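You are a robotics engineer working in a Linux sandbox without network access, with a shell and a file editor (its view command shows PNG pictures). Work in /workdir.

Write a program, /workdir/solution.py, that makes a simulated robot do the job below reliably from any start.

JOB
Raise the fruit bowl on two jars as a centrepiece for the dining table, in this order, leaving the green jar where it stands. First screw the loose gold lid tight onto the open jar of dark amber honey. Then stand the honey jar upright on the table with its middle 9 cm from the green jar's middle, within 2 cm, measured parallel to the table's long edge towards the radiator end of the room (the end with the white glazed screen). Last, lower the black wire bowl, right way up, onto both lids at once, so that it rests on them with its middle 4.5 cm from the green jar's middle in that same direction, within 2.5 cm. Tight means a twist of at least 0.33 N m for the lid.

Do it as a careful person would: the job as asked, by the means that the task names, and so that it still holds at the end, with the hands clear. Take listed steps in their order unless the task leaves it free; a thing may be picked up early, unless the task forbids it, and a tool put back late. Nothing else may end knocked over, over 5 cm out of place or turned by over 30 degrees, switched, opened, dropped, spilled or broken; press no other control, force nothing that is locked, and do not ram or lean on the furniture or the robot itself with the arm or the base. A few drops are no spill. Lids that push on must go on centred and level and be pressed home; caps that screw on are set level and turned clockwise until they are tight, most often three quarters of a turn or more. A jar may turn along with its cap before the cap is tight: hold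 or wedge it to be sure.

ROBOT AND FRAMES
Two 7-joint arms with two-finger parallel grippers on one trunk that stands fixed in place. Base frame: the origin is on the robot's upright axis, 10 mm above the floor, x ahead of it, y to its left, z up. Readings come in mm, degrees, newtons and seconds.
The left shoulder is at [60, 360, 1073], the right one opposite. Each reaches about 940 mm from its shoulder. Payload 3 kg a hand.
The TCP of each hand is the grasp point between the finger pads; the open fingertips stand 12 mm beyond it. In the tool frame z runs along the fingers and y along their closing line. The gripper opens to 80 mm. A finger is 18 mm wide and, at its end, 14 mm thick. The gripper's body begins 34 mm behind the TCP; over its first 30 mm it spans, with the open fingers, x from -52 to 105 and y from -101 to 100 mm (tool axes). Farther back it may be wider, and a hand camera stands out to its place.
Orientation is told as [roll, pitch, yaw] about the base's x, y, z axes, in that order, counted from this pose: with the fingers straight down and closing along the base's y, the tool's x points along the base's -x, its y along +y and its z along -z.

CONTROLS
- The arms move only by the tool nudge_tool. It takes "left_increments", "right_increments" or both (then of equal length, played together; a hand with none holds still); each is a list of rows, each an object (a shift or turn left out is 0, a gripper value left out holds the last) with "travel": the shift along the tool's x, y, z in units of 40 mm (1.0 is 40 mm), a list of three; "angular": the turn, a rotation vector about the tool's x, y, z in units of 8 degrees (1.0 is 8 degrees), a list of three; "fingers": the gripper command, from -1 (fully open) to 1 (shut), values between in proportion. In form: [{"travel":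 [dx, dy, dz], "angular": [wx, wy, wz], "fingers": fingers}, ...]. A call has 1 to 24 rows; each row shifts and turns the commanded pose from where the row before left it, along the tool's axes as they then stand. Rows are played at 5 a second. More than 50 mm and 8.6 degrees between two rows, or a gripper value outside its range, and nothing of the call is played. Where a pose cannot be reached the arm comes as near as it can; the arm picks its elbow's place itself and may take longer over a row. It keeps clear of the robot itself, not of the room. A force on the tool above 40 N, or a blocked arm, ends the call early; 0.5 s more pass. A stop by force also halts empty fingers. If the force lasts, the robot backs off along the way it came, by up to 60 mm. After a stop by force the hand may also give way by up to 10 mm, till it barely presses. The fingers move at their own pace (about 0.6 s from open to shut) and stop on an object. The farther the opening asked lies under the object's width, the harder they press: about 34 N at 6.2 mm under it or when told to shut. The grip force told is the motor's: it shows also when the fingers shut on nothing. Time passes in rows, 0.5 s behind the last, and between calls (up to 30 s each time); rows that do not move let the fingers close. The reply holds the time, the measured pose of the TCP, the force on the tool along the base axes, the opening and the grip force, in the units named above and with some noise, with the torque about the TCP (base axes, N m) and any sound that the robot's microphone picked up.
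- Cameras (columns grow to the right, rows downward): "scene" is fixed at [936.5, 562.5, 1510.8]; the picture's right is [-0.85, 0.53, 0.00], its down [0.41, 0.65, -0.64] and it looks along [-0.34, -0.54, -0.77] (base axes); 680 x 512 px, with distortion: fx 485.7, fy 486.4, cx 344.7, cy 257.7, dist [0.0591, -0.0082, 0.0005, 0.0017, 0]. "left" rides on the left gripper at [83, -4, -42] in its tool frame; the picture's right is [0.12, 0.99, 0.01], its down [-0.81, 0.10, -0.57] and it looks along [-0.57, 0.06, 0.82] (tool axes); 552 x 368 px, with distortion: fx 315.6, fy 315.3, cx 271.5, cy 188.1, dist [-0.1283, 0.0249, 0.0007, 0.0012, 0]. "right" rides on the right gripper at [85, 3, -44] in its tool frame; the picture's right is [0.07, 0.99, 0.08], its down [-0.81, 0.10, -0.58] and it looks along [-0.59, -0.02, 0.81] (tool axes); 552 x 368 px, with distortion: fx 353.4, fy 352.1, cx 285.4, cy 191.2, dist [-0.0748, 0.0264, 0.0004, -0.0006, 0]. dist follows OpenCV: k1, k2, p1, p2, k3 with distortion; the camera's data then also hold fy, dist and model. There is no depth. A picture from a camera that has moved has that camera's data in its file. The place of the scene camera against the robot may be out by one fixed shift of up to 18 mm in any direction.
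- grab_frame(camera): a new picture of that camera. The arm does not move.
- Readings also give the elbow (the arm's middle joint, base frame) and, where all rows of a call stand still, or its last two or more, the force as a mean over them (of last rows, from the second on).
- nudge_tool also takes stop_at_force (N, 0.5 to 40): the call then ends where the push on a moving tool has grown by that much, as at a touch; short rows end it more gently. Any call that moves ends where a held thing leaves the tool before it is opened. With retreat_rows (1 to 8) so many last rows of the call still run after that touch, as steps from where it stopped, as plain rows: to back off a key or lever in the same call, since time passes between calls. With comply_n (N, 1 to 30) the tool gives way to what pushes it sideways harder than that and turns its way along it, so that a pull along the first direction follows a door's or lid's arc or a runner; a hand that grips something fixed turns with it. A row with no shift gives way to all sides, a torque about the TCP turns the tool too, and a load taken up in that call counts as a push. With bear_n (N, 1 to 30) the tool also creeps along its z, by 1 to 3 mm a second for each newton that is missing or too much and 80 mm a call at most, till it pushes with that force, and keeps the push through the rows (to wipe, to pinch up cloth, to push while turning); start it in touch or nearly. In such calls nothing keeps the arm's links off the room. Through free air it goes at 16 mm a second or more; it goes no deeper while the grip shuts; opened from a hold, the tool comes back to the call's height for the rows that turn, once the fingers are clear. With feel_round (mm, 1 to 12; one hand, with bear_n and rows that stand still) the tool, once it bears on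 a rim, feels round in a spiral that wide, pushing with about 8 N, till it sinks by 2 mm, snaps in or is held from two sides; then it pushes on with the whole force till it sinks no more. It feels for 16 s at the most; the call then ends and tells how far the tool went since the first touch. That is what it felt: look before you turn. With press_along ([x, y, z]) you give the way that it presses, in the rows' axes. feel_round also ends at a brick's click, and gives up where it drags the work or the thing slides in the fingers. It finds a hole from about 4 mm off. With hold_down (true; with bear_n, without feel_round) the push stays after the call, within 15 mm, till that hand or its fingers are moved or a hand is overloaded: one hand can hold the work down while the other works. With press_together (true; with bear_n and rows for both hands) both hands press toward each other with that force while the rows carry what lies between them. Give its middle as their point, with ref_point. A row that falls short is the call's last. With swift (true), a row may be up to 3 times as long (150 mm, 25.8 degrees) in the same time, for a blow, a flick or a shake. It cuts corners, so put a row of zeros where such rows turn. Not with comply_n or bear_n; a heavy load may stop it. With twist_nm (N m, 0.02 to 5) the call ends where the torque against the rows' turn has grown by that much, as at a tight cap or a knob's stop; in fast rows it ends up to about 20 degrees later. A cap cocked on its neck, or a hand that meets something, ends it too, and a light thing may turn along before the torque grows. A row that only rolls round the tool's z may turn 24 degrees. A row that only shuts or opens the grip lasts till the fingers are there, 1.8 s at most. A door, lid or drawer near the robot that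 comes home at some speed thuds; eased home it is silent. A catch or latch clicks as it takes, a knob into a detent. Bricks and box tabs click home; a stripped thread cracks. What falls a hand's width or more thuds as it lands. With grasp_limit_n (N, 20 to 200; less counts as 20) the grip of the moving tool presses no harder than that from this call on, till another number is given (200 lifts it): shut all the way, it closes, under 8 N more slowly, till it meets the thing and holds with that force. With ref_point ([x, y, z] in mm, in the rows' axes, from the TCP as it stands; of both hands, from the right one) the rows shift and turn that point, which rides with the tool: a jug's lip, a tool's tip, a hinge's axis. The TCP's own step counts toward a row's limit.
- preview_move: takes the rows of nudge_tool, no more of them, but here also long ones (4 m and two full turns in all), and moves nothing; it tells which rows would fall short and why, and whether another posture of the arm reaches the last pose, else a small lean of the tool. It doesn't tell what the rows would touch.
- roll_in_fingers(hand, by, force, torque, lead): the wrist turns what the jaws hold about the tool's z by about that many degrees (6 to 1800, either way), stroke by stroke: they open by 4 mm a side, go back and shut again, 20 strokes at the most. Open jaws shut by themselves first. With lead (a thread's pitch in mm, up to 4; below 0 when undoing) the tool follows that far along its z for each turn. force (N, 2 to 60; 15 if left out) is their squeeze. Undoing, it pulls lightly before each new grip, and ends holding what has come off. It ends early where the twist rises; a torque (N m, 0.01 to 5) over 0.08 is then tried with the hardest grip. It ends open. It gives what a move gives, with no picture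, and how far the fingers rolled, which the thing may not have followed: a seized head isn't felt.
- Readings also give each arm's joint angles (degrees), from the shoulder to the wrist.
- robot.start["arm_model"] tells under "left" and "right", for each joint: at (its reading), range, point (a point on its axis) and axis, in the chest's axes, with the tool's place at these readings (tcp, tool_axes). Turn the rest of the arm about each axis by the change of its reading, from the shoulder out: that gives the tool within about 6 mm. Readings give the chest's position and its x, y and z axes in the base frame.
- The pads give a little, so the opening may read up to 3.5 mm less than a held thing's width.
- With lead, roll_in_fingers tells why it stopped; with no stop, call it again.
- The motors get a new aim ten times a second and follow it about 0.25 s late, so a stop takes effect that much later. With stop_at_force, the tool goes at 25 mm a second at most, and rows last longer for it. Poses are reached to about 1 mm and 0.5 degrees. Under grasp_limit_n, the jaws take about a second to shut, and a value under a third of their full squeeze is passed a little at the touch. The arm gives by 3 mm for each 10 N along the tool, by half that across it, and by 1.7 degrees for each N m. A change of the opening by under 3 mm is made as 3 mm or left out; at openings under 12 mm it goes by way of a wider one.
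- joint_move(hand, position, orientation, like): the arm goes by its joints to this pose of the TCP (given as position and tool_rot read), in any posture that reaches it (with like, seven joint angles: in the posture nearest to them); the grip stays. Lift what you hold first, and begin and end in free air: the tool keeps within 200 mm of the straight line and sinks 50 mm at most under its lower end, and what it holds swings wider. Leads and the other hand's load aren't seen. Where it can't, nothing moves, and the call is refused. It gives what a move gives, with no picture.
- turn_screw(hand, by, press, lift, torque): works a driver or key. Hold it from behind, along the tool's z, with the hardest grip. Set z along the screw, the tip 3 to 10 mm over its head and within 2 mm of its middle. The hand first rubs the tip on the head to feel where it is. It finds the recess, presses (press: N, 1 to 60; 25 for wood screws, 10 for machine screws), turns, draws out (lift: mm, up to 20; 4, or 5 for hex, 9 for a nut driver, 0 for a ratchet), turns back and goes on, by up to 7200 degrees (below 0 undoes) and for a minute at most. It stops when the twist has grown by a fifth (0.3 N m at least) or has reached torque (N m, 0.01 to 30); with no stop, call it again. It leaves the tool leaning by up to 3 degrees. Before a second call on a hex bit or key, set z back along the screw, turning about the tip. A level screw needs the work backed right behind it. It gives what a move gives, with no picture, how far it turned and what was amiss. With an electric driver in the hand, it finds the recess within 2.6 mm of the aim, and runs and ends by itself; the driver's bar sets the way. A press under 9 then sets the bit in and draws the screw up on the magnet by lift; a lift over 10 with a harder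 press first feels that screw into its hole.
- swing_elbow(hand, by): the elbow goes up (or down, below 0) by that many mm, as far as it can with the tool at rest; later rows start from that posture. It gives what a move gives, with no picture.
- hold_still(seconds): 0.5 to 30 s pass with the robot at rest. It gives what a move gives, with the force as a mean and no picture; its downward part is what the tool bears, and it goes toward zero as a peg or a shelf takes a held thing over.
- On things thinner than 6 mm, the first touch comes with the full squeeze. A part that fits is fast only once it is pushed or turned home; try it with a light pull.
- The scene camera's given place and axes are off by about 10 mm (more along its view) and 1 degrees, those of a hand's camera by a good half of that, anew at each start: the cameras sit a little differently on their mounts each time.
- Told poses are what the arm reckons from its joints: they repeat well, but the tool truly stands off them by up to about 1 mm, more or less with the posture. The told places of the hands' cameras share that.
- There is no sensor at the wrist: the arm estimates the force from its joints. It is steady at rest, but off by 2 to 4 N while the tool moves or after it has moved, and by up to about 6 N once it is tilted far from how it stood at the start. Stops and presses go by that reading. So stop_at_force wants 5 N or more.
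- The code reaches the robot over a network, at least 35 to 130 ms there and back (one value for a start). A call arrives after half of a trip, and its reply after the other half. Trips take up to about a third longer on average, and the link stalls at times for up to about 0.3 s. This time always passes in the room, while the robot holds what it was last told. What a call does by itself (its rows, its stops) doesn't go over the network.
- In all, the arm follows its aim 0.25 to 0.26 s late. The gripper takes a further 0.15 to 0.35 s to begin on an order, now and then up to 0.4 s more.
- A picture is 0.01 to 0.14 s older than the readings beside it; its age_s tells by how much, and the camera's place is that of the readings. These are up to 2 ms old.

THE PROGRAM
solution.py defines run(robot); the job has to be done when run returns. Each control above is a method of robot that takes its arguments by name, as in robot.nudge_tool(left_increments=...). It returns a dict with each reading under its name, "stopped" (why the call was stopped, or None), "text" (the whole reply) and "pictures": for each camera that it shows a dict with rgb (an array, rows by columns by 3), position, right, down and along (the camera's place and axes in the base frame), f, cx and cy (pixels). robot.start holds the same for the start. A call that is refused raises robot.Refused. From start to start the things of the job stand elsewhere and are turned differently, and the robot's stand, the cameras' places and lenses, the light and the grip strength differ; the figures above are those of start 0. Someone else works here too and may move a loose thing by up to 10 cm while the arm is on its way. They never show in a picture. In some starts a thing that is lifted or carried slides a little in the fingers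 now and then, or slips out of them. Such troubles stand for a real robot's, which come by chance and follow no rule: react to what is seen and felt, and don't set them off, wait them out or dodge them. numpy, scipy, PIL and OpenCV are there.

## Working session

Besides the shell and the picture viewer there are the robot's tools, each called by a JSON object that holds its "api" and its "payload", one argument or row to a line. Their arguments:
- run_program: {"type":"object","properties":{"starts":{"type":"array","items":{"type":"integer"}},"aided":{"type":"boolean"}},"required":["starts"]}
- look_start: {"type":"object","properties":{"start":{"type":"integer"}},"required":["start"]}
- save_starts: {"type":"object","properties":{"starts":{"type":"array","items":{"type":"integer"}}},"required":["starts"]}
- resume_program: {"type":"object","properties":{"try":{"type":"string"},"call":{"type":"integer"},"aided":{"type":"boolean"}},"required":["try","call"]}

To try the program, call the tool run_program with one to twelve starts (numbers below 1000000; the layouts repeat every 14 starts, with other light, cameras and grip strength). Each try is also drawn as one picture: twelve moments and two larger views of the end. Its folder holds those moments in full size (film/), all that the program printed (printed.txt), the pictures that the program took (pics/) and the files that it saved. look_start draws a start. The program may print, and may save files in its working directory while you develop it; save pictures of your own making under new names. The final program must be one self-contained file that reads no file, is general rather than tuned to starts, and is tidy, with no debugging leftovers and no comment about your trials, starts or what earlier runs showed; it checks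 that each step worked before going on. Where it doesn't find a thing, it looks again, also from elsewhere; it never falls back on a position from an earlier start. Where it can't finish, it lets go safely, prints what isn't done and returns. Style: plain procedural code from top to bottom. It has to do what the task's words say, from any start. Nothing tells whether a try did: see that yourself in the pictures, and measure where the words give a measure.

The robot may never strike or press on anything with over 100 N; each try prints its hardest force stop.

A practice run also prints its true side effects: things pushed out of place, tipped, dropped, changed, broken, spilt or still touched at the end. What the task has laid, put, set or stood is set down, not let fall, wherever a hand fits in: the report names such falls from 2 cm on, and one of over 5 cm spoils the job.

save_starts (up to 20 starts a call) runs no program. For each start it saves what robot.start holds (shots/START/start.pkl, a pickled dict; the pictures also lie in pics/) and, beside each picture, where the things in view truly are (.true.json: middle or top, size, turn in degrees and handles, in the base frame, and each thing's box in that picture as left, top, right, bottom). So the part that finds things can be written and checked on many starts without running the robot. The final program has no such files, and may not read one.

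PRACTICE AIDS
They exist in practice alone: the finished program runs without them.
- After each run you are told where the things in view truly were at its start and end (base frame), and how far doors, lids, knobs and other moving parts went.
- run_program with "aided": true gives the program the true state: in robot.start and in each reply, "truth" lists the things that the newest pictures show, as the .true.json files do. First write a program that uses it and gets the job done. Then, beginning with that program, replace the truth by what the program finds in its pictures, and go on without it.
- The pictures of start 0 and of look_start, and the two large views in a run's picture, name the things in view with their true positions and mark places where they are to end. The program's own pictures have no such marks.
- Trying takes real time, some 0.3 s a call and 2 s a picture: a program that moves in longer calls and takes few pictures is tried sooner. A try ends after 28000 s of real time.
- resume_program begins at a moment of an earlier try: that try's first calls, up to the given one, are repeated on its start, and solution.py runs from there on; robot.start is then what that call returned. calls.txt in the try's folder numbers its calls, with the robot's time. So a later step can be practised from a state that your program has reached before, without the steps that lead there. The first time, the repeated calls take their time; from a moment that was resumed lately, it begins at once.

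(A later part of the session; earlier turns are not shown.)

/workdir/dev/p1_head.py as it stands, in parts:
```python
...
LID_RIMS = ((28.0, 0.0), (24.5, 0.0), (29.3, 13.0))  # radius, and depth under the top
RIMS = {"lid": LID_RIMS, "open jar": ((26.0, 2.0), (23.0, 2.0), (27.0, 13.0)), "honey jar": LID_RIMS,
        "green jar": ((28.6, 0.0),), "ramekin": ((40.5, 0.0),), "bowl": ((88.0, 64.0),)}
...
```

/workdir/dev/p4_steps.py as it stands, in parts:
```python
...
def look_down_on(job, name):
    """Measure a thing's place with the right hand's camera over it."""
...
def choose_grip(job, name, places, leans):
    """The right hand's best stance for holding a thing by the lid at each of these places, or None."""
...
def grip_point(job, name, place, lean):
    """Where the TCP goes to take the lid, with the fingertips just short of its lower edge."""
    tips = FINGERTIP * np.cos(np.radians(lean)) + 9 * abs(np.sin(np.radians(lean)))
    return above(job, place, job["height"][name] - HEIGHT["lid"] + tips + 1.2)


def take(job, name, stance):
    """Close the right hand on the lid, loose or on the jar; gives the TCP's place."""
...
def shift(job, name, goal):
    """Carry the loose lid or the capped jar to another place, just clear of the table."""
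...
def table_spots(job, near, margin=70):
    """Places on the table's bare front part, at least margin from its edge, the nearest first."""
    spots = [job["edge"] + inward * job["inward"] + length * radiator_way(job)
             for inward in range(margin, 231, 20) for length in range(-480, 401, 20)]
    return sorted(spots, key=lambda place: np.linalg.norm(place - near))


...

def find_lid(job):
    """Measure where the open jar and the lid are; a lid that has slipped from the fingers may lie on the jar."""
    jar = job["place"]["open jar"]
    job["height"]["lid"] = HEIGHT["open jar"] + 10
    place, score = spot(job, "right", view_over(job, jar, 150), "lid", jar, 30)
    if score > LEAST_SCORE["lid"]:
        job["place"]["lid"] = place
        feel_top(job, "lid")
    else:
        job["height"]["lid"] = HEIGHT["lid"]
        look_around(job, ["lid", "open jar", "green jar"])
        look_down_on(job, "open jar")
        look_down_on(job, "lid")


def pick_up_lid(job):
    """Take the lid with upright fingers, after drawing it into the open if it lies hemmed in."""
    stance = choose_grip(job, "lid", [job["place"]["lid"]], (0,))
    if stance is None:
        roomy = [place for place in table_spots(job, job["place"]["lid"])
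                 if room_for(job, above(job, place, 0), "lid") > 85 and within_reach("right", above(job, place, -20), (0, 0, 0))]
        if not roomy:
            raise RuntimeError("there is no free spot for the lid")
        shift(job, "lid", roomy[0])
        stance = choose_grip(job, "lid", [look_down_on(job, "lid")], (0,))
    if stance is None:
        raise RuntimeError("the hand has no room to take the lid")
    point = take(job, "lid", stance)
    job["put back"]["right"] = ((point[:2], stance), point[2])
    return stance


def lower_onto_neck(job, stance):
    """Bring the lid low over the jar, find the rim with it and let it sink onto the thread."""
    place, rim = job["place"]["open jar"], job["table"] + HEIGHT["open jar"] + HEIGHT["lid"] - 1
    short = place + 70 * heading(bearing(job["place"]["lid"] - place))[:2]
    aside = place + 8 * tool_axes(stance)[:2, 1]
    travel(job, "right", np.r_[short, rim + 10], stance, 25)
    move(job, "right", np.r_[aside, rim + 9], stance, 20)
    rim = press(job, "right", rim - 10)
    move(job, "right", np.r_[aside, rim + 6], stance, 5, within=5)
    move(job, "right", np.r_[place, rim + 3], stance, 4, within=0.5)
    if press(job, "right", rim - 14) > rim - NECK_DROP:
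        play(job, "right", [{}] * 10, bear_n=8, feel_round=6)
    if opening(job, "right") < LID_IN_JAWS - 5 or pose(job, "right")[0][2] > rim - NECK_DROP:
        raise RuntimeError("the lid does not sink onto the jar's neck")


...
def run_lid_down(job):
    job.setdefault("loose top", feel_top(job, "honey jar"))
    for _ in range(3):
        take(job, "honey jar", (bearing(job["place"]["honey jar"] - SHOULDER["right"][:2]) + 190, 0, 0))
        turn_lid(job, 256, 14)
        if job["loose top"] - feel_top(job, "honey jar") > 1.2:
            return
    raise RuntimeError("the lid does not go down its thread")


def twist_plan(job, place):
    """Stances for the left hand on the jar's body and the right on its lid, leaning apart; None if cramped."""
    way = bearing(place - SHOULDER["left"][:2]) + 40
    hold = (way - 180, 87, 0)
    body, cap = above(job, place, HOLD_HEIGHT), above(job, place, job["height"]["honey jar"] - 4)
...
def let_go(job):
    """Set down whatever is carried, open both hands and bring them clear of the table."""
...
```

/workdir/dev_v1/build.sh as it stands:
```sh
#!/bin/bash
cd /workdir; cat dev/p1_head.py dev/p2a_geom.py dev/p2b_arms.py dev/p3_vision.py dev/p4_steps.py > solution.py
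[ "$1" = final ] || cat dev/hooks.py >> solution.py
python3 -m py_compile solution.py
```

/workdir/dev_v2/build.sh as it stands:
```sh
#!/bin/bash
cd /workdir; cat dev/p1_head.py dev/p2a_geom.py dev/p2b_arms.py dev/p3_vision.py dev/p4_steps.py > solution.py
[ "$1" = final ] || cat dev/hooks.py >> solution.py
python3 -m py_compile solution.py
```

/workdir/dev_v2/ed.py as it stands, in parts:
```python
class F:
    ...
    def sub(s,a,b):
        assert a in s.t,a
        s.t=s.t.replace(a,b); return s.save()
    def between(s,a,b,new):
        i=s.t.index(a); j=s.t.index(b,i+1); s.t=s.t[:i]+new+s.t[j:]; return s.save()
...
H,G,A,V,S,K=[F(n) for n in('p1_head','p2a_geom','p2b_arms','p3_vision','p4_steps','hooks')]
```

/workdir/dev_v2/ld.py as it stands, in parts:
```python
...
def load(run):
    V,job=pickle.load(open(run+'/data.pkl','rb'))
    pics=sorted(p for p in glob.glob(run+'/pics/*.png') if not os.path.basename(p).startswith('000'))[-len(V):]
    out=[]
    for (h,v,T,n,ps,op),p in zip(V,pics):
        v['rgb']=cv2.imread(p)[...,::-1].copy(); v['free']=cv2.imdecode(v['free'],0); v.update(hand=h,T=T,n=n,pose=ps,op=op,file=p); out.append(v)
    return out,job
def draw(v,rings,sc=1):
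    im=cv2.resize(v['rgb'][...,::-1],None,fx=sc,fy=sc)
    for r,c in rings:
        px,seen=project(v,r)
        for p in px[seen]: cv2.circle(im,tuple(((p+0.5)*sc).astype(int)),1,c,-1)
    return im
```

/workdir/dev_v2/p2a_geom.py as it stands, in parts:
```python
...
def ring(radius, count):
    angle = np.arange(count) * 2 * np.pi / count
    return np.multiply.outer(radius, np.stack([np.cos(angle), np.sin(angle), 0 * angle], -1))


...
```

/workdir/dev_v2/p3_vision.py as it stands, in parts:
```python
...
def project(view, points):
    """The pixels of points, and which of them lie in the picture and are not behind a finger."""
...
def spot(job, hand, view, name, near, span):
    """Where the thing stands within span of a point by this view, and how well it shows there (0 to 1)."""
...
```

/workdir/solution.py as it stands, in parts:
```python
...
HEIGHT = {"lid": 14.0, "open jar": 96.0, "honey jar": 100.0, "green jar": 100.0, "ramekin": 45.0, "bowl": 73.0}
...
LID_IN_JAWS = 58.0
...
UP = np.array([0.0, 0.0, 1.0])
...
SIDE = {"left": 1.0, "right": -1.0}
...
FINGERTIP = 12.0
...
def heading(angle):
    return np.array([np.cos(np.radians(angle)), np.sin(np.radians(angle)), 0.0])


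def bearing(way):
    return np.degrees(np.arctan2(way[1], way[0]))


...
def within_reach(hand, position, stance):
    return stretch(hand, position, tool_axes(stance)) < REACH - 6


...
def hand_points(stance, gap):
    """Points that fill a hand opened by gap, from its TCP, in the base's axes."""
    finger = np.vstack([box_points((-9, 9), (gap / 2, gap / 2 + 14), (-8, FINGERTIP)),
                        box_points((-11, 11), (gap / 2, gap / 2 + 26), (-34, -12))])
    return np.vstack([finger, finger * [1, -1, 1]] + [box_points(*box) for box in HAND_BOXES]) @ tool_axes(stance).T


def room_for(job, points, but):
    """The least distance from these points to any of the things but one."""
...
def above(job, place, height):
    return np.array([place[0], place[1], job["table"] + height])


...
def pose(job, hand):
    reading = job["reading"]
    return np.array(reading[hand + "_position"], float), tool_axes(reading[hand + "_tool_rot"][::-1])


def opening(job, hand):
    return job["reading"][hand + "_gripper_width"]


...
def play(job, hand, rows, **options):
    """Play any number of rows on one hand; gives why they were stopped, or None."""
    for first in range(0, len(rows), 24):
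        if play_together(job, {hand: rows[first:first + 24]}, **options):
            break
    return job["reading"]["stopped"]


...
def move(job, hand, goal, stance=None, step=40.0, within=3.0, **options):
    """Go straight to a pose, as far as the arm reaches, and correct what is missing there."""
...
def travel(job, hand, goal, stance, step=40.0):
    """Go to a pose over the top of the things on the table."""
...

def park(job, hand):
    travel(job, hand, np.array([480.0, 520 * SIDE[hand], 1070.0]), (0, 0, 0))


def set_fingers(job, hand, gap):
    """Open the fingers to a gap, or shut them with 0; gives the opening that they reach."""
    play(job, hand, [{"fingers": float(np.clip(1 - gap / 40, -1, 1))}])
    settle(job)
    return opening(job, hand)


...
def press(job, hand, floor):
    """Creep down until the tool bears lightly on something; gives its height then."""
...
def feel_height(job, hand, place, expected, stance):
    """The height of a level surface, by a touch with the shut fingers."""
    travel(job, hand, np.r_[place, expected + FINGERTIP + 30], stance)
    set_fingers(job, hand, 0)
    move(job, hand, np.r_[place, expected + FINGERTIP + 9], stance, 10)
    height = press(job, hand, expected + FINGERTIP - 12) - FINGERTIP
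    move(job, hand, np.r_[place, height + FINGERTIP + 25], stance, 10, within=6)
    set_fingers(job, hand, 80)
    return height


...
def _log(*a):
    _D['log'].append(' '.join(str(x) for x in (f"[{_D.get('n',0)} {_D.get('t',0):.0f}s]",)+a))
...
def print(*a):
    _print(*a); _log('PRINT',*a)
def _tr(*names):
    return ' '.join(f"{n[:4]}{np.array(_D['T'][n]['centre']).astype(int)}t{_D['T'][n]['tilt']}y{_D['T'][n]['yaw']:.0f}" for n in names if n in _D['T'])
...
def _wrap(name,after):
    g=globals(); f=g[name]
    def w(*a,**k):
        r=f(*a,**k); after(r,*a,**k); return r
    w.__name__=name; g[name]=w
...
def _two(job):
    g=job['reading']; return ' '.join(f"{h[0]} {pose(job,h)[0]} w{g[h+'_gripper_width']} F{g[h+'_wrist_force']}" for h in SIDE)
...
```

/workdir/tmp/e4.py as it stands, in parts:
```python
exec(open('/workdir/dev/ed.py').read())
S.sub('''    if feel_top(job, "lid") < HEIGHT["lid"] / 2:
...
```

```bash
cd /workdir && rm -rf dev_v3 && cp -r dev dev_v3 && python3 - <<'EOF'
exec(open('/workdir/dev/ed.py').read())
A.sub('''def park(job, hand):''','''def point_fingers(job, hand, way):
    """Swing a hand about its TCP, by the shortest turn, until its fingers point that way."""
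    for _ in range(4):
        local = way @ pose(job, hand)[1]
        angle = np.degrees(np.arctan2(np.hypot(*local[:2]), local[2]))
        if angle < 1.5:
            return
        count = int(angle / 8) + 1
        play(job, hand, [{"angular": (heading(bearing(local) + 90) * angle / count / 8).tolist()}] * count)
    raise RuntimeError(f"the {hand} hand does not swing round")


def park(job, hand):''')
A.sub("press(job, hand, expected + FINGERTIP - 12)","press(job, hand, expected + FINGERTIP - 18)")
S.between('def pick_up_lid(job):','def lower_onto_neck','''def lid_spot(job, hands):
    """The nearest place where the lid would lie in the open and within reach of these hands."""
    for place in table_spots(job, job["place"]["lid"]):
        point = grip_point(job, "lid", place, 0)
        if (room_for(job, above(job, place, 0), "lid") > 85
                and room_for(job, point + hand_points((0, 0, 0), 80), "lid") > 15
                and all(within_reach(hand, above(job, place, -20), (0, 0, 0)) for hand in hands)):
            return place
    raise RuntimeError("there is no free spot for the lid")


def free_lid(job):
    """A stance for taking the lid with upright fingers; a lid that lies hemmed in is first drawn into the open."""
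    stance = choose_grip(job, "lid", [job["place"]["lid"]], (0,))
    if stance is None:
        shift(job, "lid", lid_spot(job, ["right"]))
        stance = choose_grip(job, "lid", [look_down_on(job, "lid")], (0,))
    if stance is None:
        raise RuntimeError("the hand has no room to take the lid")
    return stance


def pick_up_lid(job, stance):
    point = take(job, "lid", stance)
    job["put back"]["right"] = ((point[:2], stance), point[2])


def pass_lid(job):
    """Bring the hands fingers to fingers, crosswise, and close the left one on the lid that the right one holds."""
    meeting, across = above(job, (job["edge"][0] + 100, 0), 250), heading(90)
    travel(job, "right", meeting, (90, 0, 0))
    point_fingers(job, "right", across)
    travel(job, "left", meeting + 170 * across, (0, 0, 0))
    point_fingers(job, "left", -across)
    position, axes = pose(job, "right")
    move(job, "left", position + 45 * axes[:, 2], step=25, within=1.0)
    move(job, "left", position + FINGERTIP * axes[:, 2], step=5, within=0.6, stop_at_force=12)
    if abs(set_fingers(job, "left", 0) - LID_IN_JAWS) > 5:
        raise RuntimeError("the left hand has missed the lid")


def turn_lid_over(job, stance):
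    """Pass the lid from hand to hand and lay it down on its other face."""
    place = lid_spot(job, SIDE)
    pick_up_lid(job, stance)
    try:
        pass_lid(job)
        job["put back"] = {"left": ((place, (0, 0, 0)), job["table"] + HEIGHT["lid"] - 1)}
        job["place"]["lid"] = place
    finally:
        set_fingers(job, "right" if "left" in job["put back"] else "left", 80)
        for hand in SIDE:
            play(job, hand, [{"travel": [0, 0, -0.6]}] * 7)
            point_fingers(job, hand, -UP)
    park(job, "right")
    let_go(job)


''')
S.sub('''    find_lid(job)
    lower_onto_neck(job, pick_up_lid(job))
''','''    for _ in range(3):
        find_lid(job)
        stance, top = free_lid(job), job["table"] + job["height"]["lid"]
        if feel_height(job, "right", job["place"]["lid"], top, stance) > top - HEIGHT["lid"] / 2:
            break
        print("The lid lies upside down; turning it over.")
        turn_lid_over(job, stance)
    else:
        raise RuntimeError("the lid does not come to lie right way up")
    pick_up_lid(job, stance)
    lower_onto_neck(job, stance)
''')
EOF
cat dev/ed.py; grep -n "def lower_onto_neck" -B6 dev/p4_steps.py
cat > dev/inj_flip.py <<'EOF'

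# ==== test: lay the lid upside down first ====
_att2=attempt
_wrap('point_fingers',lambda r,job,h,w:_log('pointed',h,pose(job,h)[0],job['reading'][h+'_joint angles'],job['reading'][h+'_elbow'],opening(job,h),_tr('lid')))
_wrap('pass_lid',lambda r,job:_log('passed',_two(job),_tr('lid')))
def attempt(job,step):
    if step.__name__=='run_lid_down': return False
    if step.__name__=='seat_lid':
        def flip(job):
            find_lid(job); turn_lid_over(job,free_lid(job))
        if not _att2(job,flip): return False
    return _att2(job,step)
EOF
dev/build.sh && cat dev/inj_flip.py >> solution.py && python3 -m pyflakes solution.py | head
```

```text
class F:
    def __init__(s,n): s.p='/workdir/dev/'+n+'.py'; s.t=open(s.p).read()
    def sub(s,a,b):
        assert a in s.t,a
        s.t=s.t.replace(a,b); return s.save()
    def between(s,a,b,new):
        i=s.t.index(a); j=s.t.index(b,i+1); s.t=s.t[:i]+new+s.t[j:]; return s.save()
    def save(s): open(s.p,'w').write(s.t); return s
H,G,A,V,S,K=[F(n) for n in('p1_head','p2a_geom','p2b_arms','p3_vision','p4_steps','hooks')]
280-            play(job, hand, [{"travel": [0, 0, -0.6]}] * 7)
281-            point_fingers(job, hand, -UP)
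282-    park(job, "right")
283-    let_go(job)
284-
285-
286:def lower_onto_neck(job, stance):
python3.13: No module named pyflakes
```

{"api": "run_program", "payload": {
  "starts": [79,80,81],
  "aided": true
}}

```text
start 79: the program ran to its end; ended at 537 s after 333 calls; force stops 0; side effects: none; picture: runs/036_start79/film.png
truly, at the start (base frame, mm): honey jar middle [683.0, -62.0, 788.0], turned -84.0 degrees; dining table top [720.0, 88.0, 740.0], turned -176.0 degrees; wire fruit bowl middle [783.0, 466.0, 776.0], turned -165.0 degrees; lid middle [748.0, -180.0, 747.0], turned -176.0 degrees
truly, at the end (base frame, mm): honey jar middle [683.0, -62.0, 788.0], turned -84.0 degrees; dining table top [720.0, 88.0, 740.0], turned -176.0 degrees; wire fruit bowl middle [783.0, 466.0, 776.0], turned -165.0 degrees; jar of pesto middle [756.0, 131.0, 790.0], turned -176.0 degrees; lid middle [644.0, 106.0, 747.0], turned -125.0 degrees
The lid lies upside down; turning it over.
seat_lid: the lid is no longer where it was
The lid lies upside down; turning it over.
seat_lid: the lid is no longer where it was
The lid lies upside down; turning it over.
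seat_lid: the lid is no longer where it was
The lid lies upside down; turning it over.
seat_lid: the lid is no longer where it was
The lid lies upside down; turning it over.
seat_lid: the lid is no longer where it was
The lid lies upside down; turning it over.
seat_lid: the lid is no longer where it was
Not done: screwing the lid tight; standing the honey jar by the green jar; resting the bowl on both lids.

start 80: the program ran to its end; ended at 448 s after 276 calls; force stops 0; side effects: none; picture: runs/036_start80/film.png
truly, at the start (base frame, mm): honey jar middle [642.0, -59.0, 774.0], turned -156.0 degrees; dining table top [657.0, 94.0, 726.0], turned -173.0 degrees; wire fruit bowl middle [729.0, 480.0, 764.0], turned -78.0 degrees; lid middle [698.0, -173.0, 733.0], turned -173.0 degrees; jar of pesto middle [740.0, -62.0, 776.0], turned -173.0 degrees; spotted candle middle [954.0, 404.0, 871.0], turned -173.0 degrees; ramekin middle [783.0, -382.0, 749.0], turned -179.0 degrees
truly, at the end (base frame, mm): honey jar middle [642.0, -59.0, 774.0], turned -166.0 degrees; dining table top [657.0, 94.0, 726.0], turned -173.0 degrees; wire fruit bowl middle [729.0, 480.0, 764.0], turned -78.0 degrees; lid middle [642.0, -59.0, 821.0], turned -163.0 degrees; jar of pesto middle [740.0, -62.0, 776.0], turned -173.0 degrees; table runner middle [981.0, 131.0, 726.0], its own corners [[1059.0, 895.0, 697.0], [737.0, 855.0, 694.0], [898.0, -623.0, 700.0], [1221.0, -592.0, 705.0]], 100% lying open; spotted candle middle [1059.0, -202.0, 871.0], turned -173.0 degrees; amber candlestick middle [1059.0, -203.0, 756.0], turned -173.0 degrees
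The lid lies upside down; turning it over.
seat_lid: stopped in row 5 (right hand): the held thing left the tool; the commanded pose is now the measured one
The lid lies upside down; turning it over.
Not done: screwing the lid tight; standing the honey jar by the green jar; resting the bowl on both lids.

start 81: the program ran to its end; ended at 497 s after 306 calls; force stops 0; side effects: none; picture: runs/036_start81/film.png
truly, at the start (base frame, mm): honey jar middle [640.0, -131.0, 774.0], turned -173.0 degrees; dining table top [694.0, 92.0, 726.0], turned -175.0 degrees; wire fruit bowl middle [764.0, 239.0, 762.0], turned 179.0 degrees; lid middle [728.0, -176.0, 733.0], turned -175.0 degrees; jar of pesto middle [806.0, -3.0, 776.0], turned -175.0 degrees; ramekin middle [816.0, -428.0, 748.0], turned -121.0 degrees
truly, at the end (base frame, mm): honey jar middle [641.0, -131.0, 774.0], turned 174.0 degrees; dining table top [694.0, 92.0, 726.0], turned -175.0 degrees; wire fruit bowl middle [764.0, 239.0, 762.0], turned 179.0 degrees; lid middle [641.0, -131.0, 821.0], turned 89.0 degrees; jar of pesto middle [806.0, -3.0, 776.0], turned -175.0 degrees; ramekin middle [816.0, -428.0, 748.0], turned -121.0 degrees
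The lid lies upside down; turning it over.
seat_lid: the lid is no longer where it was
The lid lies upside down; turning it over.
seat_lid: the lid is no longer where it was
The lid lies upside down; turning it over.
Not done: screwing the lid tight; standing the honey jar by the green jar; resting the bowl on both lids.
```

```bash
cd /workdir && awk '/STEP flip/,0' runs/036_start79/log.txt | cut -c1-220 | head -48; echo; grep -E "spot right v[0-9]+ lid|PRINT" runs/036_start81/log.txt | cut -c1-150 | tail -32; echo; grep -B12 -A8 "left the tool'" runs/036_start80/log.txt | cut -c1-200
```

```text
[60 95s] STEP flip
[64 100s] spot right v15 lid [651.8 -94.1] 0.00 err [-96.2  85.9]
[67 106s] spot right v16 lid [ 747.5 -178.2] 0.56 err [-0.5  1.8]
[67 106s] spot right v16 open jar [687.  -61.4] 0.51 err [4.  0.6]
[67 106s] spot right v16 green jar [757.8 130.6] 0.78 err [ 1.8 -0.4]
[70 113s] spot right v17 open jar [682.  -64.2] 0.69 err [-1.  -2.2]
[70 113s] mouth [683.2 -62.1] hone[683 -62 788]t0y-84
[73 116s] spot right v18 lid [ 748.2 -180.4] 0.71 err [ 0.2 -0.4]
[77 120s] spot right v19 lid [ 748.  -181.2] 0.56 err [ 0.  -1.2]
[82 127s] take lid [ 748.2 -180.4  753.5] (150, 0, 0) 58.8 19.5
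[83 129s]   mv nudge_tool lid[ 748 -181  865]t0y-176
[84 131s]   mv nudge_tool lid[677   0 985]t0y124
[85 135s]   mv nudge_tool lid[677   5 991]t90y179
[85 135s] pointed right [677.1  -0.8 991.5] [-29.1, 54.6, 57.9, 101.0, 68.7, 48.6, -135.7] [341.0, -435.9, 1219.9] 58.8 lid[677   5 991]t90y179
[87 141s] pointed left [678.8 170.7 990.5] [-36.2, 42.2, 41.5, 105.2, 69.8, 72.6, -45.1] [300.0, 468.0, 1266.0] 79.9 lid[677   6 991]t90y179
[93 149s] passed l [676.7  12.2 990.9] w58.5 F[2.3, -2.0, -1.2] r [676.9  -0.2 991. ] w58.8 F[4.6, 0.2, 1.4] lid[677   6 991]t90y179
[96 154s]   mv nudge_tool lid[677 174 990]t90y179
[97 156s]   mv nudge_tool lid[677 180 984]t180y-124
[97 156s] pointed left [677.1 180.1 990.1] [2.1, 21.3, 15.8, 102.8, -6.9, 56.7, 21.0] [247.9, 331.0, 1338.1] 58.5 lid[677 180 984]t180y-124
[99 162s] pointed right [ 676.8 -168.4  991. ] [-4.6, 22.8, 24.5, 102.0, -10.8, 57.3, -66.2] [253.8, -341.0, 1334.9] 79.9 lid[677 180 984]t180y-124
[105 170s]   mv nudge_tool lid[641 104 984]t180y-125
[106 176s]   mv nudge_tool lid[641 105 924]t180y-125
[107 181s]   mv nudge_tool lid[641 105 864]t180y-125
[108 187s]   mv nudge_tool lid[641 104 804]t180y-125
[109 192s]   mv nudge_tool lid[640 104 747]t180y-125
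[116 205s] STEP seat_lid
[119 211s] spot right v20 lid [650.8 -94.6] 0.00 err [  10.8 -198.6]
[122 217s] spot right v21 lid [641.2 102.4] 0.58 err [ 1.2 -1.6]
[122 217s] spot right v21 open jar [687.2 -61.6] 0.51 err [4.2 0.4]
[122 217s] spot right v21 green jar [757.5 130.7] 0.78 err [ 1.5 -0.3]
[125 224s] spot right v22 open jar [684.  -63.6] 0.69 err [ 1.  -1.6]
[125 224s] mouth [683.1 -62.2] hone[683 -62 788]t0y-84
[128 227s] spot right v23 lid [640.5 105.9] 0.63 err [0.5 1.9]
[136 242s] press [641.9 106.7 755. ] F 7.81
[139 246s] PRINT The lid lies upside down; turning it over.
[144 251s] spot right v24 lid [640.5 100.4] 0.29 err [-0.5 -4.6]
[144 251s] PRINT seat_lid: the lid is no longer where it was
[155 267s] spot right v25 lid [650.6 -94.7] 0.00 err [   9.6 -199.7]
[158 273s] spot right v26 lid [642.5 102.9] 0.60 err [ 1.5 -2.1]
[158 273s] spot right v26 open jar [686.5 -61.6] 0.53 err [3.5 0.4]
[158 273s] spot right v26 green jar [757.5 130.6] 0.80 err [ 1.5 -0.4]
[161 280s] spot right v27 open jar [681.2 -64.4] 0.69 err [-1.8 -2.4]
[161 280s] mouth [683.1 -62.5] hone[683 -62 788]t0y-84
[164 283s] spot right v28 lid [641.8 106.6] 0.65 err [0.8 1.6]
[172 298s] press [642.  106.8 755.1] F 7.39
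[175 302s] PRINT The lid lies upside down; turning it over.
[180 306s] spot right v29 lid [640.8 100.6] 0.31 err [-0.2 -4.4]
[180 306s] PRINT seat_lid: the lid is no longer where it was

[50 72s] spot right v1 lid [ 728.8 -175.4] 0.53 err [0.8 0.6]
[50 72s] spot right v2 lid [ 727.  -175.3] 0.60 err [-1.   0.7]
[65 98s] spot right v15 lid [ 658.2 -138.4] 0.00 err [-69.8  37.6]
[68 104s] spot right v16 lid [ 728.5 -176.1] 0.61 err [ 0.5 -0.1]
[74 114s] spot right v18 lid [ 729.5 -176.1] 0.75 err [ 1.5 -0.1]
[78 120s] spot right v19 lid [ 728.5 -176.1] 0.61 err [ 0.5 -0.1]
[118 200s] spot right v20 lid [ 641.5 -134.8] 0.12 err [  18.5 -159.8]
[121 206s] spot right v21 lid [620.5  24.4] 0.59 err [-2.5 -0.6]
[127 216s] spot right v23 lid [620.8  24.7] 0.68 err [-2.2 -0.3]
[138 231s] PRINT The lid lies upside down; turning it over.
[143 236s] spot right v24 lid [627.5  20.7] 0.43 err [ 3.5 -4.3]
[143 236s] PRINT seat_lid: the lid is no longer where it was
[154 248s] spot right v25 lid [ 640.1 -134.8] 0.12 err [  16.1 -159.8]
[157 254s] spot right v26 lid [621.   24.7] 0.59 err [-3.  -0.3]
[163 264s] spot right v28 lid [621.5  26.7] 0.69 err [-2.5  1.7]
[174 281s] PRINT The lid lies upside down; turning it over.
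[179 286s] spot right v29 lid [622.   20.4] 0.43 err [-2.  -4.6]
[179 286s] PRINT seat_lid: the lid is no longer where it was
[190 300s] spot right v30 lid [ 641.6 -135. ] 0.12 err [  17.6 -160. ]
[193 306s] spot right v31 lid [620.2  24.8] 0.61 err [-3.8 -0.2]
[199 316s] spot right v33 lid [621.2  25.8] 0.68 err [-2.8  0.8]
[210 333s] PRINT The lid lies upside down; turning it over.
[215 337s] spot right v34 lid [622.5  21.1] 0.44 err [-1.5 -3.9]
[257 428s] spot right v35 lid [ 642.  -134.5] 0.12 err [  19.  -159.5]
[260 434s] spot right v36 lid [621.8  24.4] 0.66 err [-1.2 -0.6]
[266 444s] spot right v38 lid [624.   25.4] 0.75 err [1.  0.4]
[282 466s] spot right v39 lid [623.8  25.1] 0.60 err [0.8 0.1]
[306 497s] PRINT Not done: screwing the lid tight; standing the honey jar by the green jar; resting the bowl on both lids.
```

```bash
cd /workdir && grep -B14 -A14 "PRINT seat_lid: stopped" runs/036_start80/log.txt | cut -c1-200; ls runs/036_start79/pics | sed -n '1,3p'; ls runs/036_start79/pics | wc -l;  ls runs/036_start79/pics | tail -40 | head -12; cat dev/mont.py; cat dev/ld.py
```

```text
[119 200s] spot right v20 lid [609.2 -91.7] 0.00 err [ -53.8 -188.7]
[122 206s] spot right v21 lid [662.2  91.8] 0.55 err [-0.8 -5.2]
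[122 206s] spot right v21 open jar [642.8 -60. ] 0.45 err [ 0.8 -1. ]
[122 206s] spot right v21 green jar [737.2 -63.2] 0.63 err [-2.8 -1.2]
[125 212s] spot right v22 open jar [644.5 -58.2] 0.70 err [2.5 0.8]
[125 212s] mouth [641.7 -59.5] hone[642 -59 774]t0y-156
[128 216s] spot right v23 lid [662.   97.8] 0.64 err [-1.   0.8]
[137 229s] press [662.9  97.5 741.7] F 8.17
[140 233s] PRINT The lid lies upside down; turning it over.
[145 238s] spot right v24 lid [666.   94.3] 0.45 err [ 3.  -2.7]
[149 244s] take lid [662.   97.8 739.8] (140, 0, 0) 59.0 26.9
[150 246s]   >> nudge_tool ['stopped in row 5 (right hand): the held thing left the tool; the commanded pose is now the measured one']
[153 250s] pointed left [ 481.   520.5 1238.1] [-14.5, -19.6, -5.3, 114.7, -1.6, 84.7, -19.4] [31.0, 359.9, 1398.0] 80.1 lid[662  96 733]t180y166
[154 251s] pointed right [ 660.5   96.4 1011.2] [12.7, 49.9, 42.2, 62.7, -31.4, 77.9, -90.1] [322.0, -244.0, 1230.0] 0.0 lid[662  96 733]t180y166
[154 251s] PRINT seat_lid: stopped in row 5 (right hand): the held thing left the tool; the commanded pose is now the measured one
[165 262s] spot right v25 lid [609.2 -92. ] 0.00 err [ -52.8 -188. ]
[168 268s] spot right v26 lid [660.5  90.8] 0.55 err [-1.5 -5.2]
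[168 268s] spot right v26 open jar [642.2 -58.7] 0.43 err [0.2 0.3]
[168 268s] spot right v26 green jar [737.2 -62.7] 0.63 err [-2.8 -0.7]
[171 275s] spot right v27 open jar [642. -59.] 0.69 err [0. 0.]
[171 275s] mouth [641.9 -59. ] hone[642 -59 774]t0y-156
[174 278s] spot right v28 lid [660.8  96.5] 0.64 err [-1.2  0.5]
[183 290s] press [661.   97.  741.9] F 7.49
[186 294s] PRINT The lid lies upside down; turning it over.
[191 298s] spot right v29 lid [664.5  93.5] 0.46 err [ 2.5 -2.5]
[195 304s]   mv nudge_tool lid[662  95 734]t180y166
[196 305s] take lid [660.8  96.5 739.8] (140, 0, 0) 57.7 26.8
[197 307s]   mv nudge_tool lid[662  95 852]t180y166
[198 309s]   mv nudge_tool lid[624  -3 965]t179y116
000_left.json
000_left.png
000_right.json
106
226_right.json
226_right.png
229_right.json
229_right.png
232_right.json
232_right.png
236_right.json
236_right.png
254_right.json
254_right.png
266_right.json
266_right.png
import sys,cv2,numpy as np
out=sys.argv[1]; n=int(sys.argv[2]); sc=float(sys.argv[3]); fs=sys.argv[4:]
ims=[cv2.imread(f) for f in fs]; h,w=ims[0].shape[:2]; w=int(w*sc);h=int(h*sc)
ims=[cv2.resize(i,(w,h),interpolation=cv2.INTER_AREA if sc<1 else cv2.INTER_CUBIC) for i in ims]
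for f,i in zip(fs,ims): cv2.putText(i,'/'.join(f.split('/')[1::2])[:-4],(4,14),0,0.45,(0,255,0),1)
while len(ims)%n: ims.append(ims[0]*0)
cv2.imwrite(out,np.vstack([np.hstack(ims[i:i+n]) for i in range(0,len(ims),n)]))
import pickle,glob,time,sys,os
for f in ('p1_head','p2a_geom','p2b_arms','p3_vision'): exec(open(f'/workdir/dev/{f}.py').read())
np.set_printoptions(precision=1,suppress=True,linewidth=220)
TN={'lid':'lid','open jar':'honey jar','honey jar':'honey jar','green jar':'jar of pesto','ramekin':'ramekin','bowl':'wire fruit bowl'}
def load(run):
    V,job=pickle.load(open(run+'/data.pkl','rb'))
    pics=sorted(p for p in glob.glob(run+'/pics/*.png') if not os.path.basename(p).startswith('000'))[-len(V):]
    out=[]
    for (h,v,T,n,ps,op),p in zip(V,pics):
        v['rgb']=cv2.imread(p)[...,::-1].copy(); v['free']=cv2.imdecode(v['free'],0); v.update(hand=h,T=T,n=n,pose=ps,op=op,file=p); out.append(v)
    return out,job
def draw(v,rings,sc=1):
    im=cv2.resize(v['rgb'][...,::-1],None,fx=sc,fy=sc)
    for r,c in rings:
        px,seen=project(v,r)
        for p in px[seen]: cv2.circle(im,tuple(((p+0.5)*sc).astype(int)),1,c,-1)
    return im
```

```bash
cd /workdir && cat > tmp/ud.py <<'EOF'
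exec(open('/workdir/dev/ld.py').read())
ims=[]
for run,ids in (('runs/036_start79',(19,23,24)),('runs/036_start81',(19,23,24))):
    V,job=load(run)
    for i in ids:
        v=V[i]; c=np.array(v['T']['lid']['centre'])+7*UP
        ims.append(draw(v,[(c+ring(28,36),(255,0,0))]))
cv2.imwrite('tmp/ud.png',np.vstack([np.hstack(ims[:3]),np.hstack(ims[3:])]))
EOF
python3 tmp/ud.py
```

```text
(no output)
```

View /workdir/tmp/ud.png

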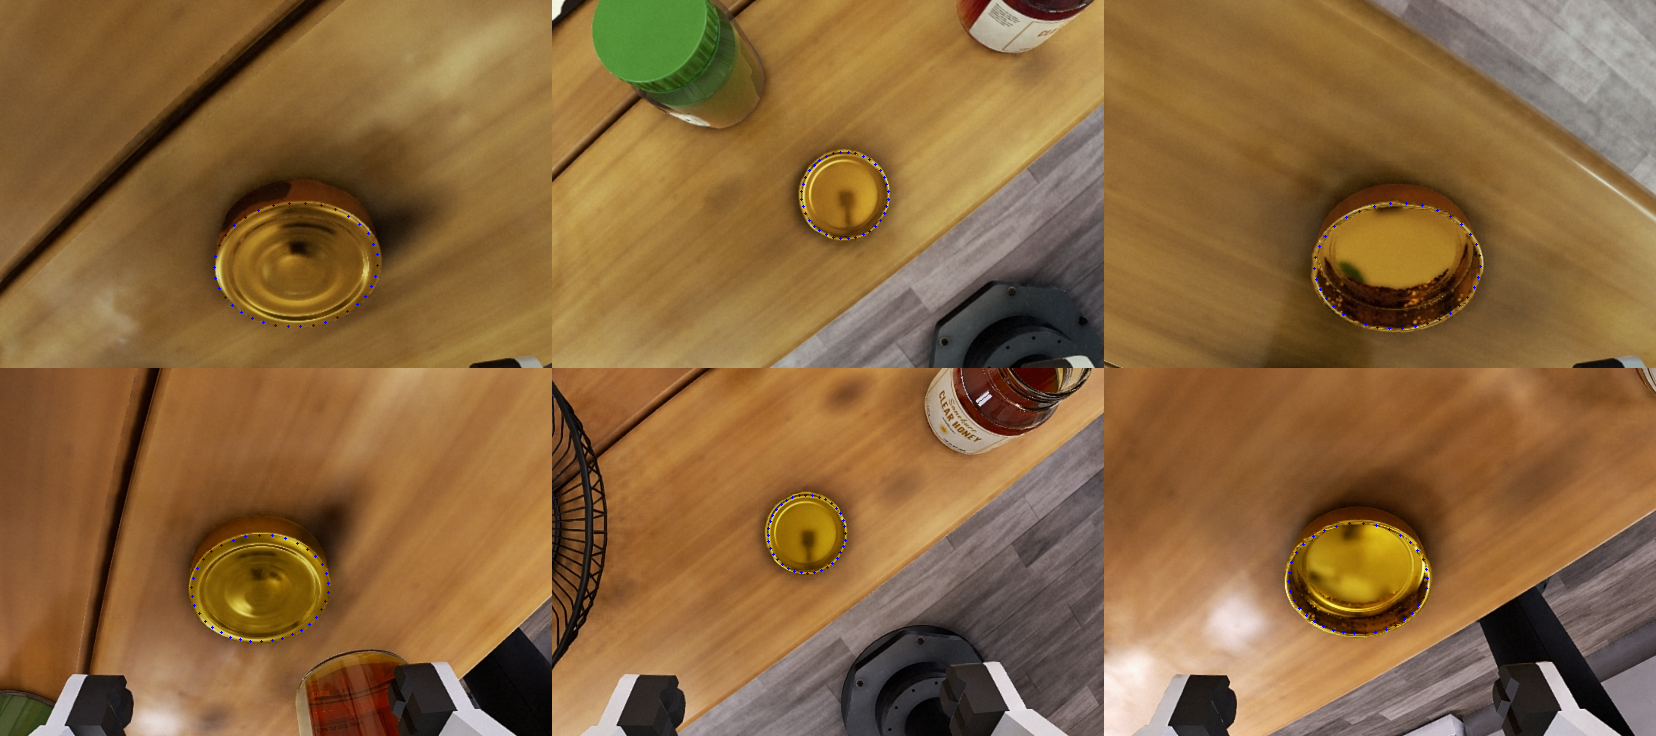

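```bash
cd /workdir && cat > tmp/ud2.py <<'EOF'
exec(open('/workdir/dev/ld.py').read())
cases=[]
for run in ('runs/036_start79','runs/036_start80','runs/036_start81','runs/035_start18'):
    V,job=load(run); job['height']['lid']=14.0; k=0
    for v in V:
        t=v['T'].get('lid')
        if t and t['tilt']>170 and v['hand']=='right':
            c=np.array(t['centre']); px,seen=project(v,c[None])
            if seen[0] and k<5: cases.append((run[-2:],v,job,c)); k+=1
print([ (r,int(np.linalg.norm(v['at']-c))) for r,v,j,c in cases])
for rims in (LID_RIMS,((29.3,0),),((29.0,0),(29,11)),((29.0,-0.5),(29,11)),((28.6,-0.5),(29,11)),((28.6,-0.5),),((29.3,0),(28,0),(29,11))):
    RIMS['lid']=rims; out=[]
    for r,v,job,c in cases:
        p,s=spot(job,'right',v,'lid',c[:2]+3,110); out.append((np.linalg.norm(p-c[:2]),s))
    out=np.array(out); print(rims,'\n',out[:,0],'\n',(out[:,1]*100).astype(int))
EOF
python3 tmp/ud2.py
```

```text
[('79', 482), ('79', 248), ('79', 134), ('79', 482), ('79', 247), ('80', 294), ('80', 504), ('80', 294), ('80', 248), ('80', 142), ('81', 461), ('81', 248), ('81', 141), ('81', 462), ('81', 249), ('18', 451), ('18', 247), ('18', 138), ('18', 452), ('18', 248)]
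((28.0, 0.0), (24.5, 0.0), (29.3, 13.0)) 
 [2.3 2.1 4.8 2.5 1.9 5.8 5.6 6.1 1.2 4.1 2.5 2.3 5.5 3.  3.1 2.  2.1 0.8 6.8 2.7] 
 [57 62 29 60 64 69 55 67 63 44 58 67 43 59 68 57 70 45 59 70]
((29.3, 0),) 
 [2.  1.1 1.3 2.1 0.8 4.  5.3 4.3 1.1 5.1 0.5 2.2 0.2 0.6 1.  1.5 0.2 0.7 1.3 1. ] 
 [65 76 42 68 76 67 59 66 69 46 68 78 71 70 79 67 79 49 63 78]
((29.0, 0), (29, 11)) 
 [2.2 1.3 0.7 2.3 1.  6.3 5.5 6.8 1.1 4.5 0.6 2.2 0.2 0.4 1.3 1.3 0.2 0.7 1.  0.8] 
 [66 76 39 68 77 64 62 64 72 45 71 78 65 71 79 69 80 52 66 79]
((29.0, -0.5), (29, 11)) 
 [2.1 1.3 0.7 2.4 1.  6.5 5.8 7.  1.1 4.5 0.6 2.  0.2 0.6 1.3 1.3 0.2 1.3 1.5 0.8] 
 [66 76 41 68 77 64 62 64 71 44 71 78 66 71 79 69 80 49 66 79]
((28.6, -0.5), (29, 11)) 
 [2.3 1.5 0.7 2.3 1.3 6.3 5.5 6.8 1.2 4.4 0.8 2.  0.2 0.2 1.1 1.3 0.5 1.7 1.5 0.4] 
 [67 76 43 69 77 69 64 69 72 46 71 75 63 71 77 68 81 54 66 79]
((28.6, -0.5),) 
 [2.3 1.5 0.7 2.3 1.3 5.8 5.3 6.  1.2 4.4 1.  2.  0.5 0.6 1.1 1.3 0.5 1.7 1.5 0.4] 
 [68 76 48 72 77 73 64 73 72 50 69 75 66 71 77 67 81 60 65 79]
((29.3, 0), (28, 0), (29, 11)) 
 [2.2 1.1 0.7 2.2 1.  5.8 5.3 6.3 1.3 4.1 0.8 1.5 0.2 0.2 0.9 1.3 0.5 1.3 0.8 0.6] 
 [65 72 39 68 75 68 62 67 70 48 68 72 60 70 74 67 78 54 65 77]
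```

```bash
cd /workdir && grep -E "mount|spot|mouth|edge|press|take" runs/036_start80/log.txt | cut -c1-130 | head -34; cat > tmp/ud.py <<'EOF'
exec(open('/workdir/dev/ld.py').read())
ims=[]
for run,ids in (('runs/036_start80',(16,18,19,21,23,24)),):
    V,job=load(run)
    for i in ids:
        v=V[i]; c=np.array(v['T']['lid']['centre'])+7*UP
        ims.append(draw(v,[(c+ring(29,36),(255,0,0))]))
cv2.imwrite('tmp/ud.png',np.vstack([np.hstack(ims[:3]),np.hstack(ims[3:])]))
EOF
python3 tmp/ud.py
```

```text
[10 11s] edge [520.   0.] 6.6 -173.0
[10 11s] spot left v0 bowl [716. 485.] 0.55 err [-13.   5.]
[28 32s] mount [ 1.1  2.4 -4.7 -0.2  0.1 -0.7] level 730.5 [657.0, 94.0, 726.0]
[48 61s] mount [-3.   4.5 -8.1 -0.7  0.5 -0. ] level 729.7 [657.0, 94.0, 726.0]
[50 69s] edge [524.   0.] 6.6 -173.0
[50 69s] spot right v1 lid [ 694.2 -170.9] 0.54 err [-3.8  2.1]
[50 69s] spot right v2 lid [ 696.  -176.5] 0.44 err [-2.  -3.5]
[50 69s] spot right v1 open jar [642.8 -58.7] 0.58 err [0.8 0.3]
[50 69s] spot right v2 open jar [641.2 -61.8] 0.29 err [-0.8 -2.8]
[50 69s] spot right v1 green jar [738.  -61.7] 0.68 err [-2.   0.3]
[50 69s] spot right v2 green jar [736.2 -66. ] 0.66 err [-3.8 -4. ]
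[50 69s] spot right v1 ramekin [ 785.8 -380.2] 0.80 err [2.8 1.8]
[50 69s] spot right v2 ramekin [ 784.5 -382.5] 0.82 err [ 1.5 -0.5]
[50 69s] spot left v0 bowl [731.8 472.5] 0.54 err [ 2.8 -7.5]
[57 86s] press [ 740.  -217.   738.6] F 7.68
[64 94s] spot right v15 lid [610.2 -91.2] 0.00 err [-87.8  81.8]
[67 100s] spot right v16 lid [ 693.8 -172.7] 0.52 err [-4.2  0.3]
[67 100s] spot right v16 open jar [642.5 -58.7] 0.46 err [0.5 0.3]
[67 100s] spot right v16 green jar [737.2 -63.2] 0.64 err [-2.8 -1.2]
[70 106s] spot right v17 open jar [644.8 -57.9] 0.69 err [2.8 1.1]
[70 106s] mouth [641.7 -59.2] hone[642 -59 774]t0y-156
[73 109s] spot right v18 lid [ 698.2 -173.4] 0.72 err [ 0.2 -0.4]
[77 114s] spot right v19 lid [ 698.2 -174.7] 0.56 err [ 0.2 -1.7]
[83 122s] take lid [ 698.2 -173.4  739.8] (95, 0, 0) 58.8 27.5
[119 200s] spot right v20 lid [609.2 -91.7] 0.00 err [ -53.8 -188.7]
[122 206s] spot right v21 lid [662.2  91.8] 0.55 err [-0.8 -5.2]
[122 206s] spot right v21 open jar [642.8 -60. ] 0.45 err [ 0.8 -1. ]
[122 206s] spot right v21 green jar [737.2 -63.2] 0.63 err [-2.8 -1.2]
[125 212s] spot right v22 open jar [644.5 -58.2] 0.70 err [2.5 0.8]
[125 212s] mouth [641.7 -59.5] hone[642 -59 774]t0y-156
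[128 216s] spot right v23 lid [662.   97.8] 0.64 err [-1.   0.8]
[137 229s] press [662.9  97.5 741.7] F 8.17
[145 238s] spot right v24 lid [666.   94.3] 0.45 err [ 3.  -2.7]
[149 244s] take lid [662.   97.8 739.8] (140, 0, 0) 59.0 26.9
```

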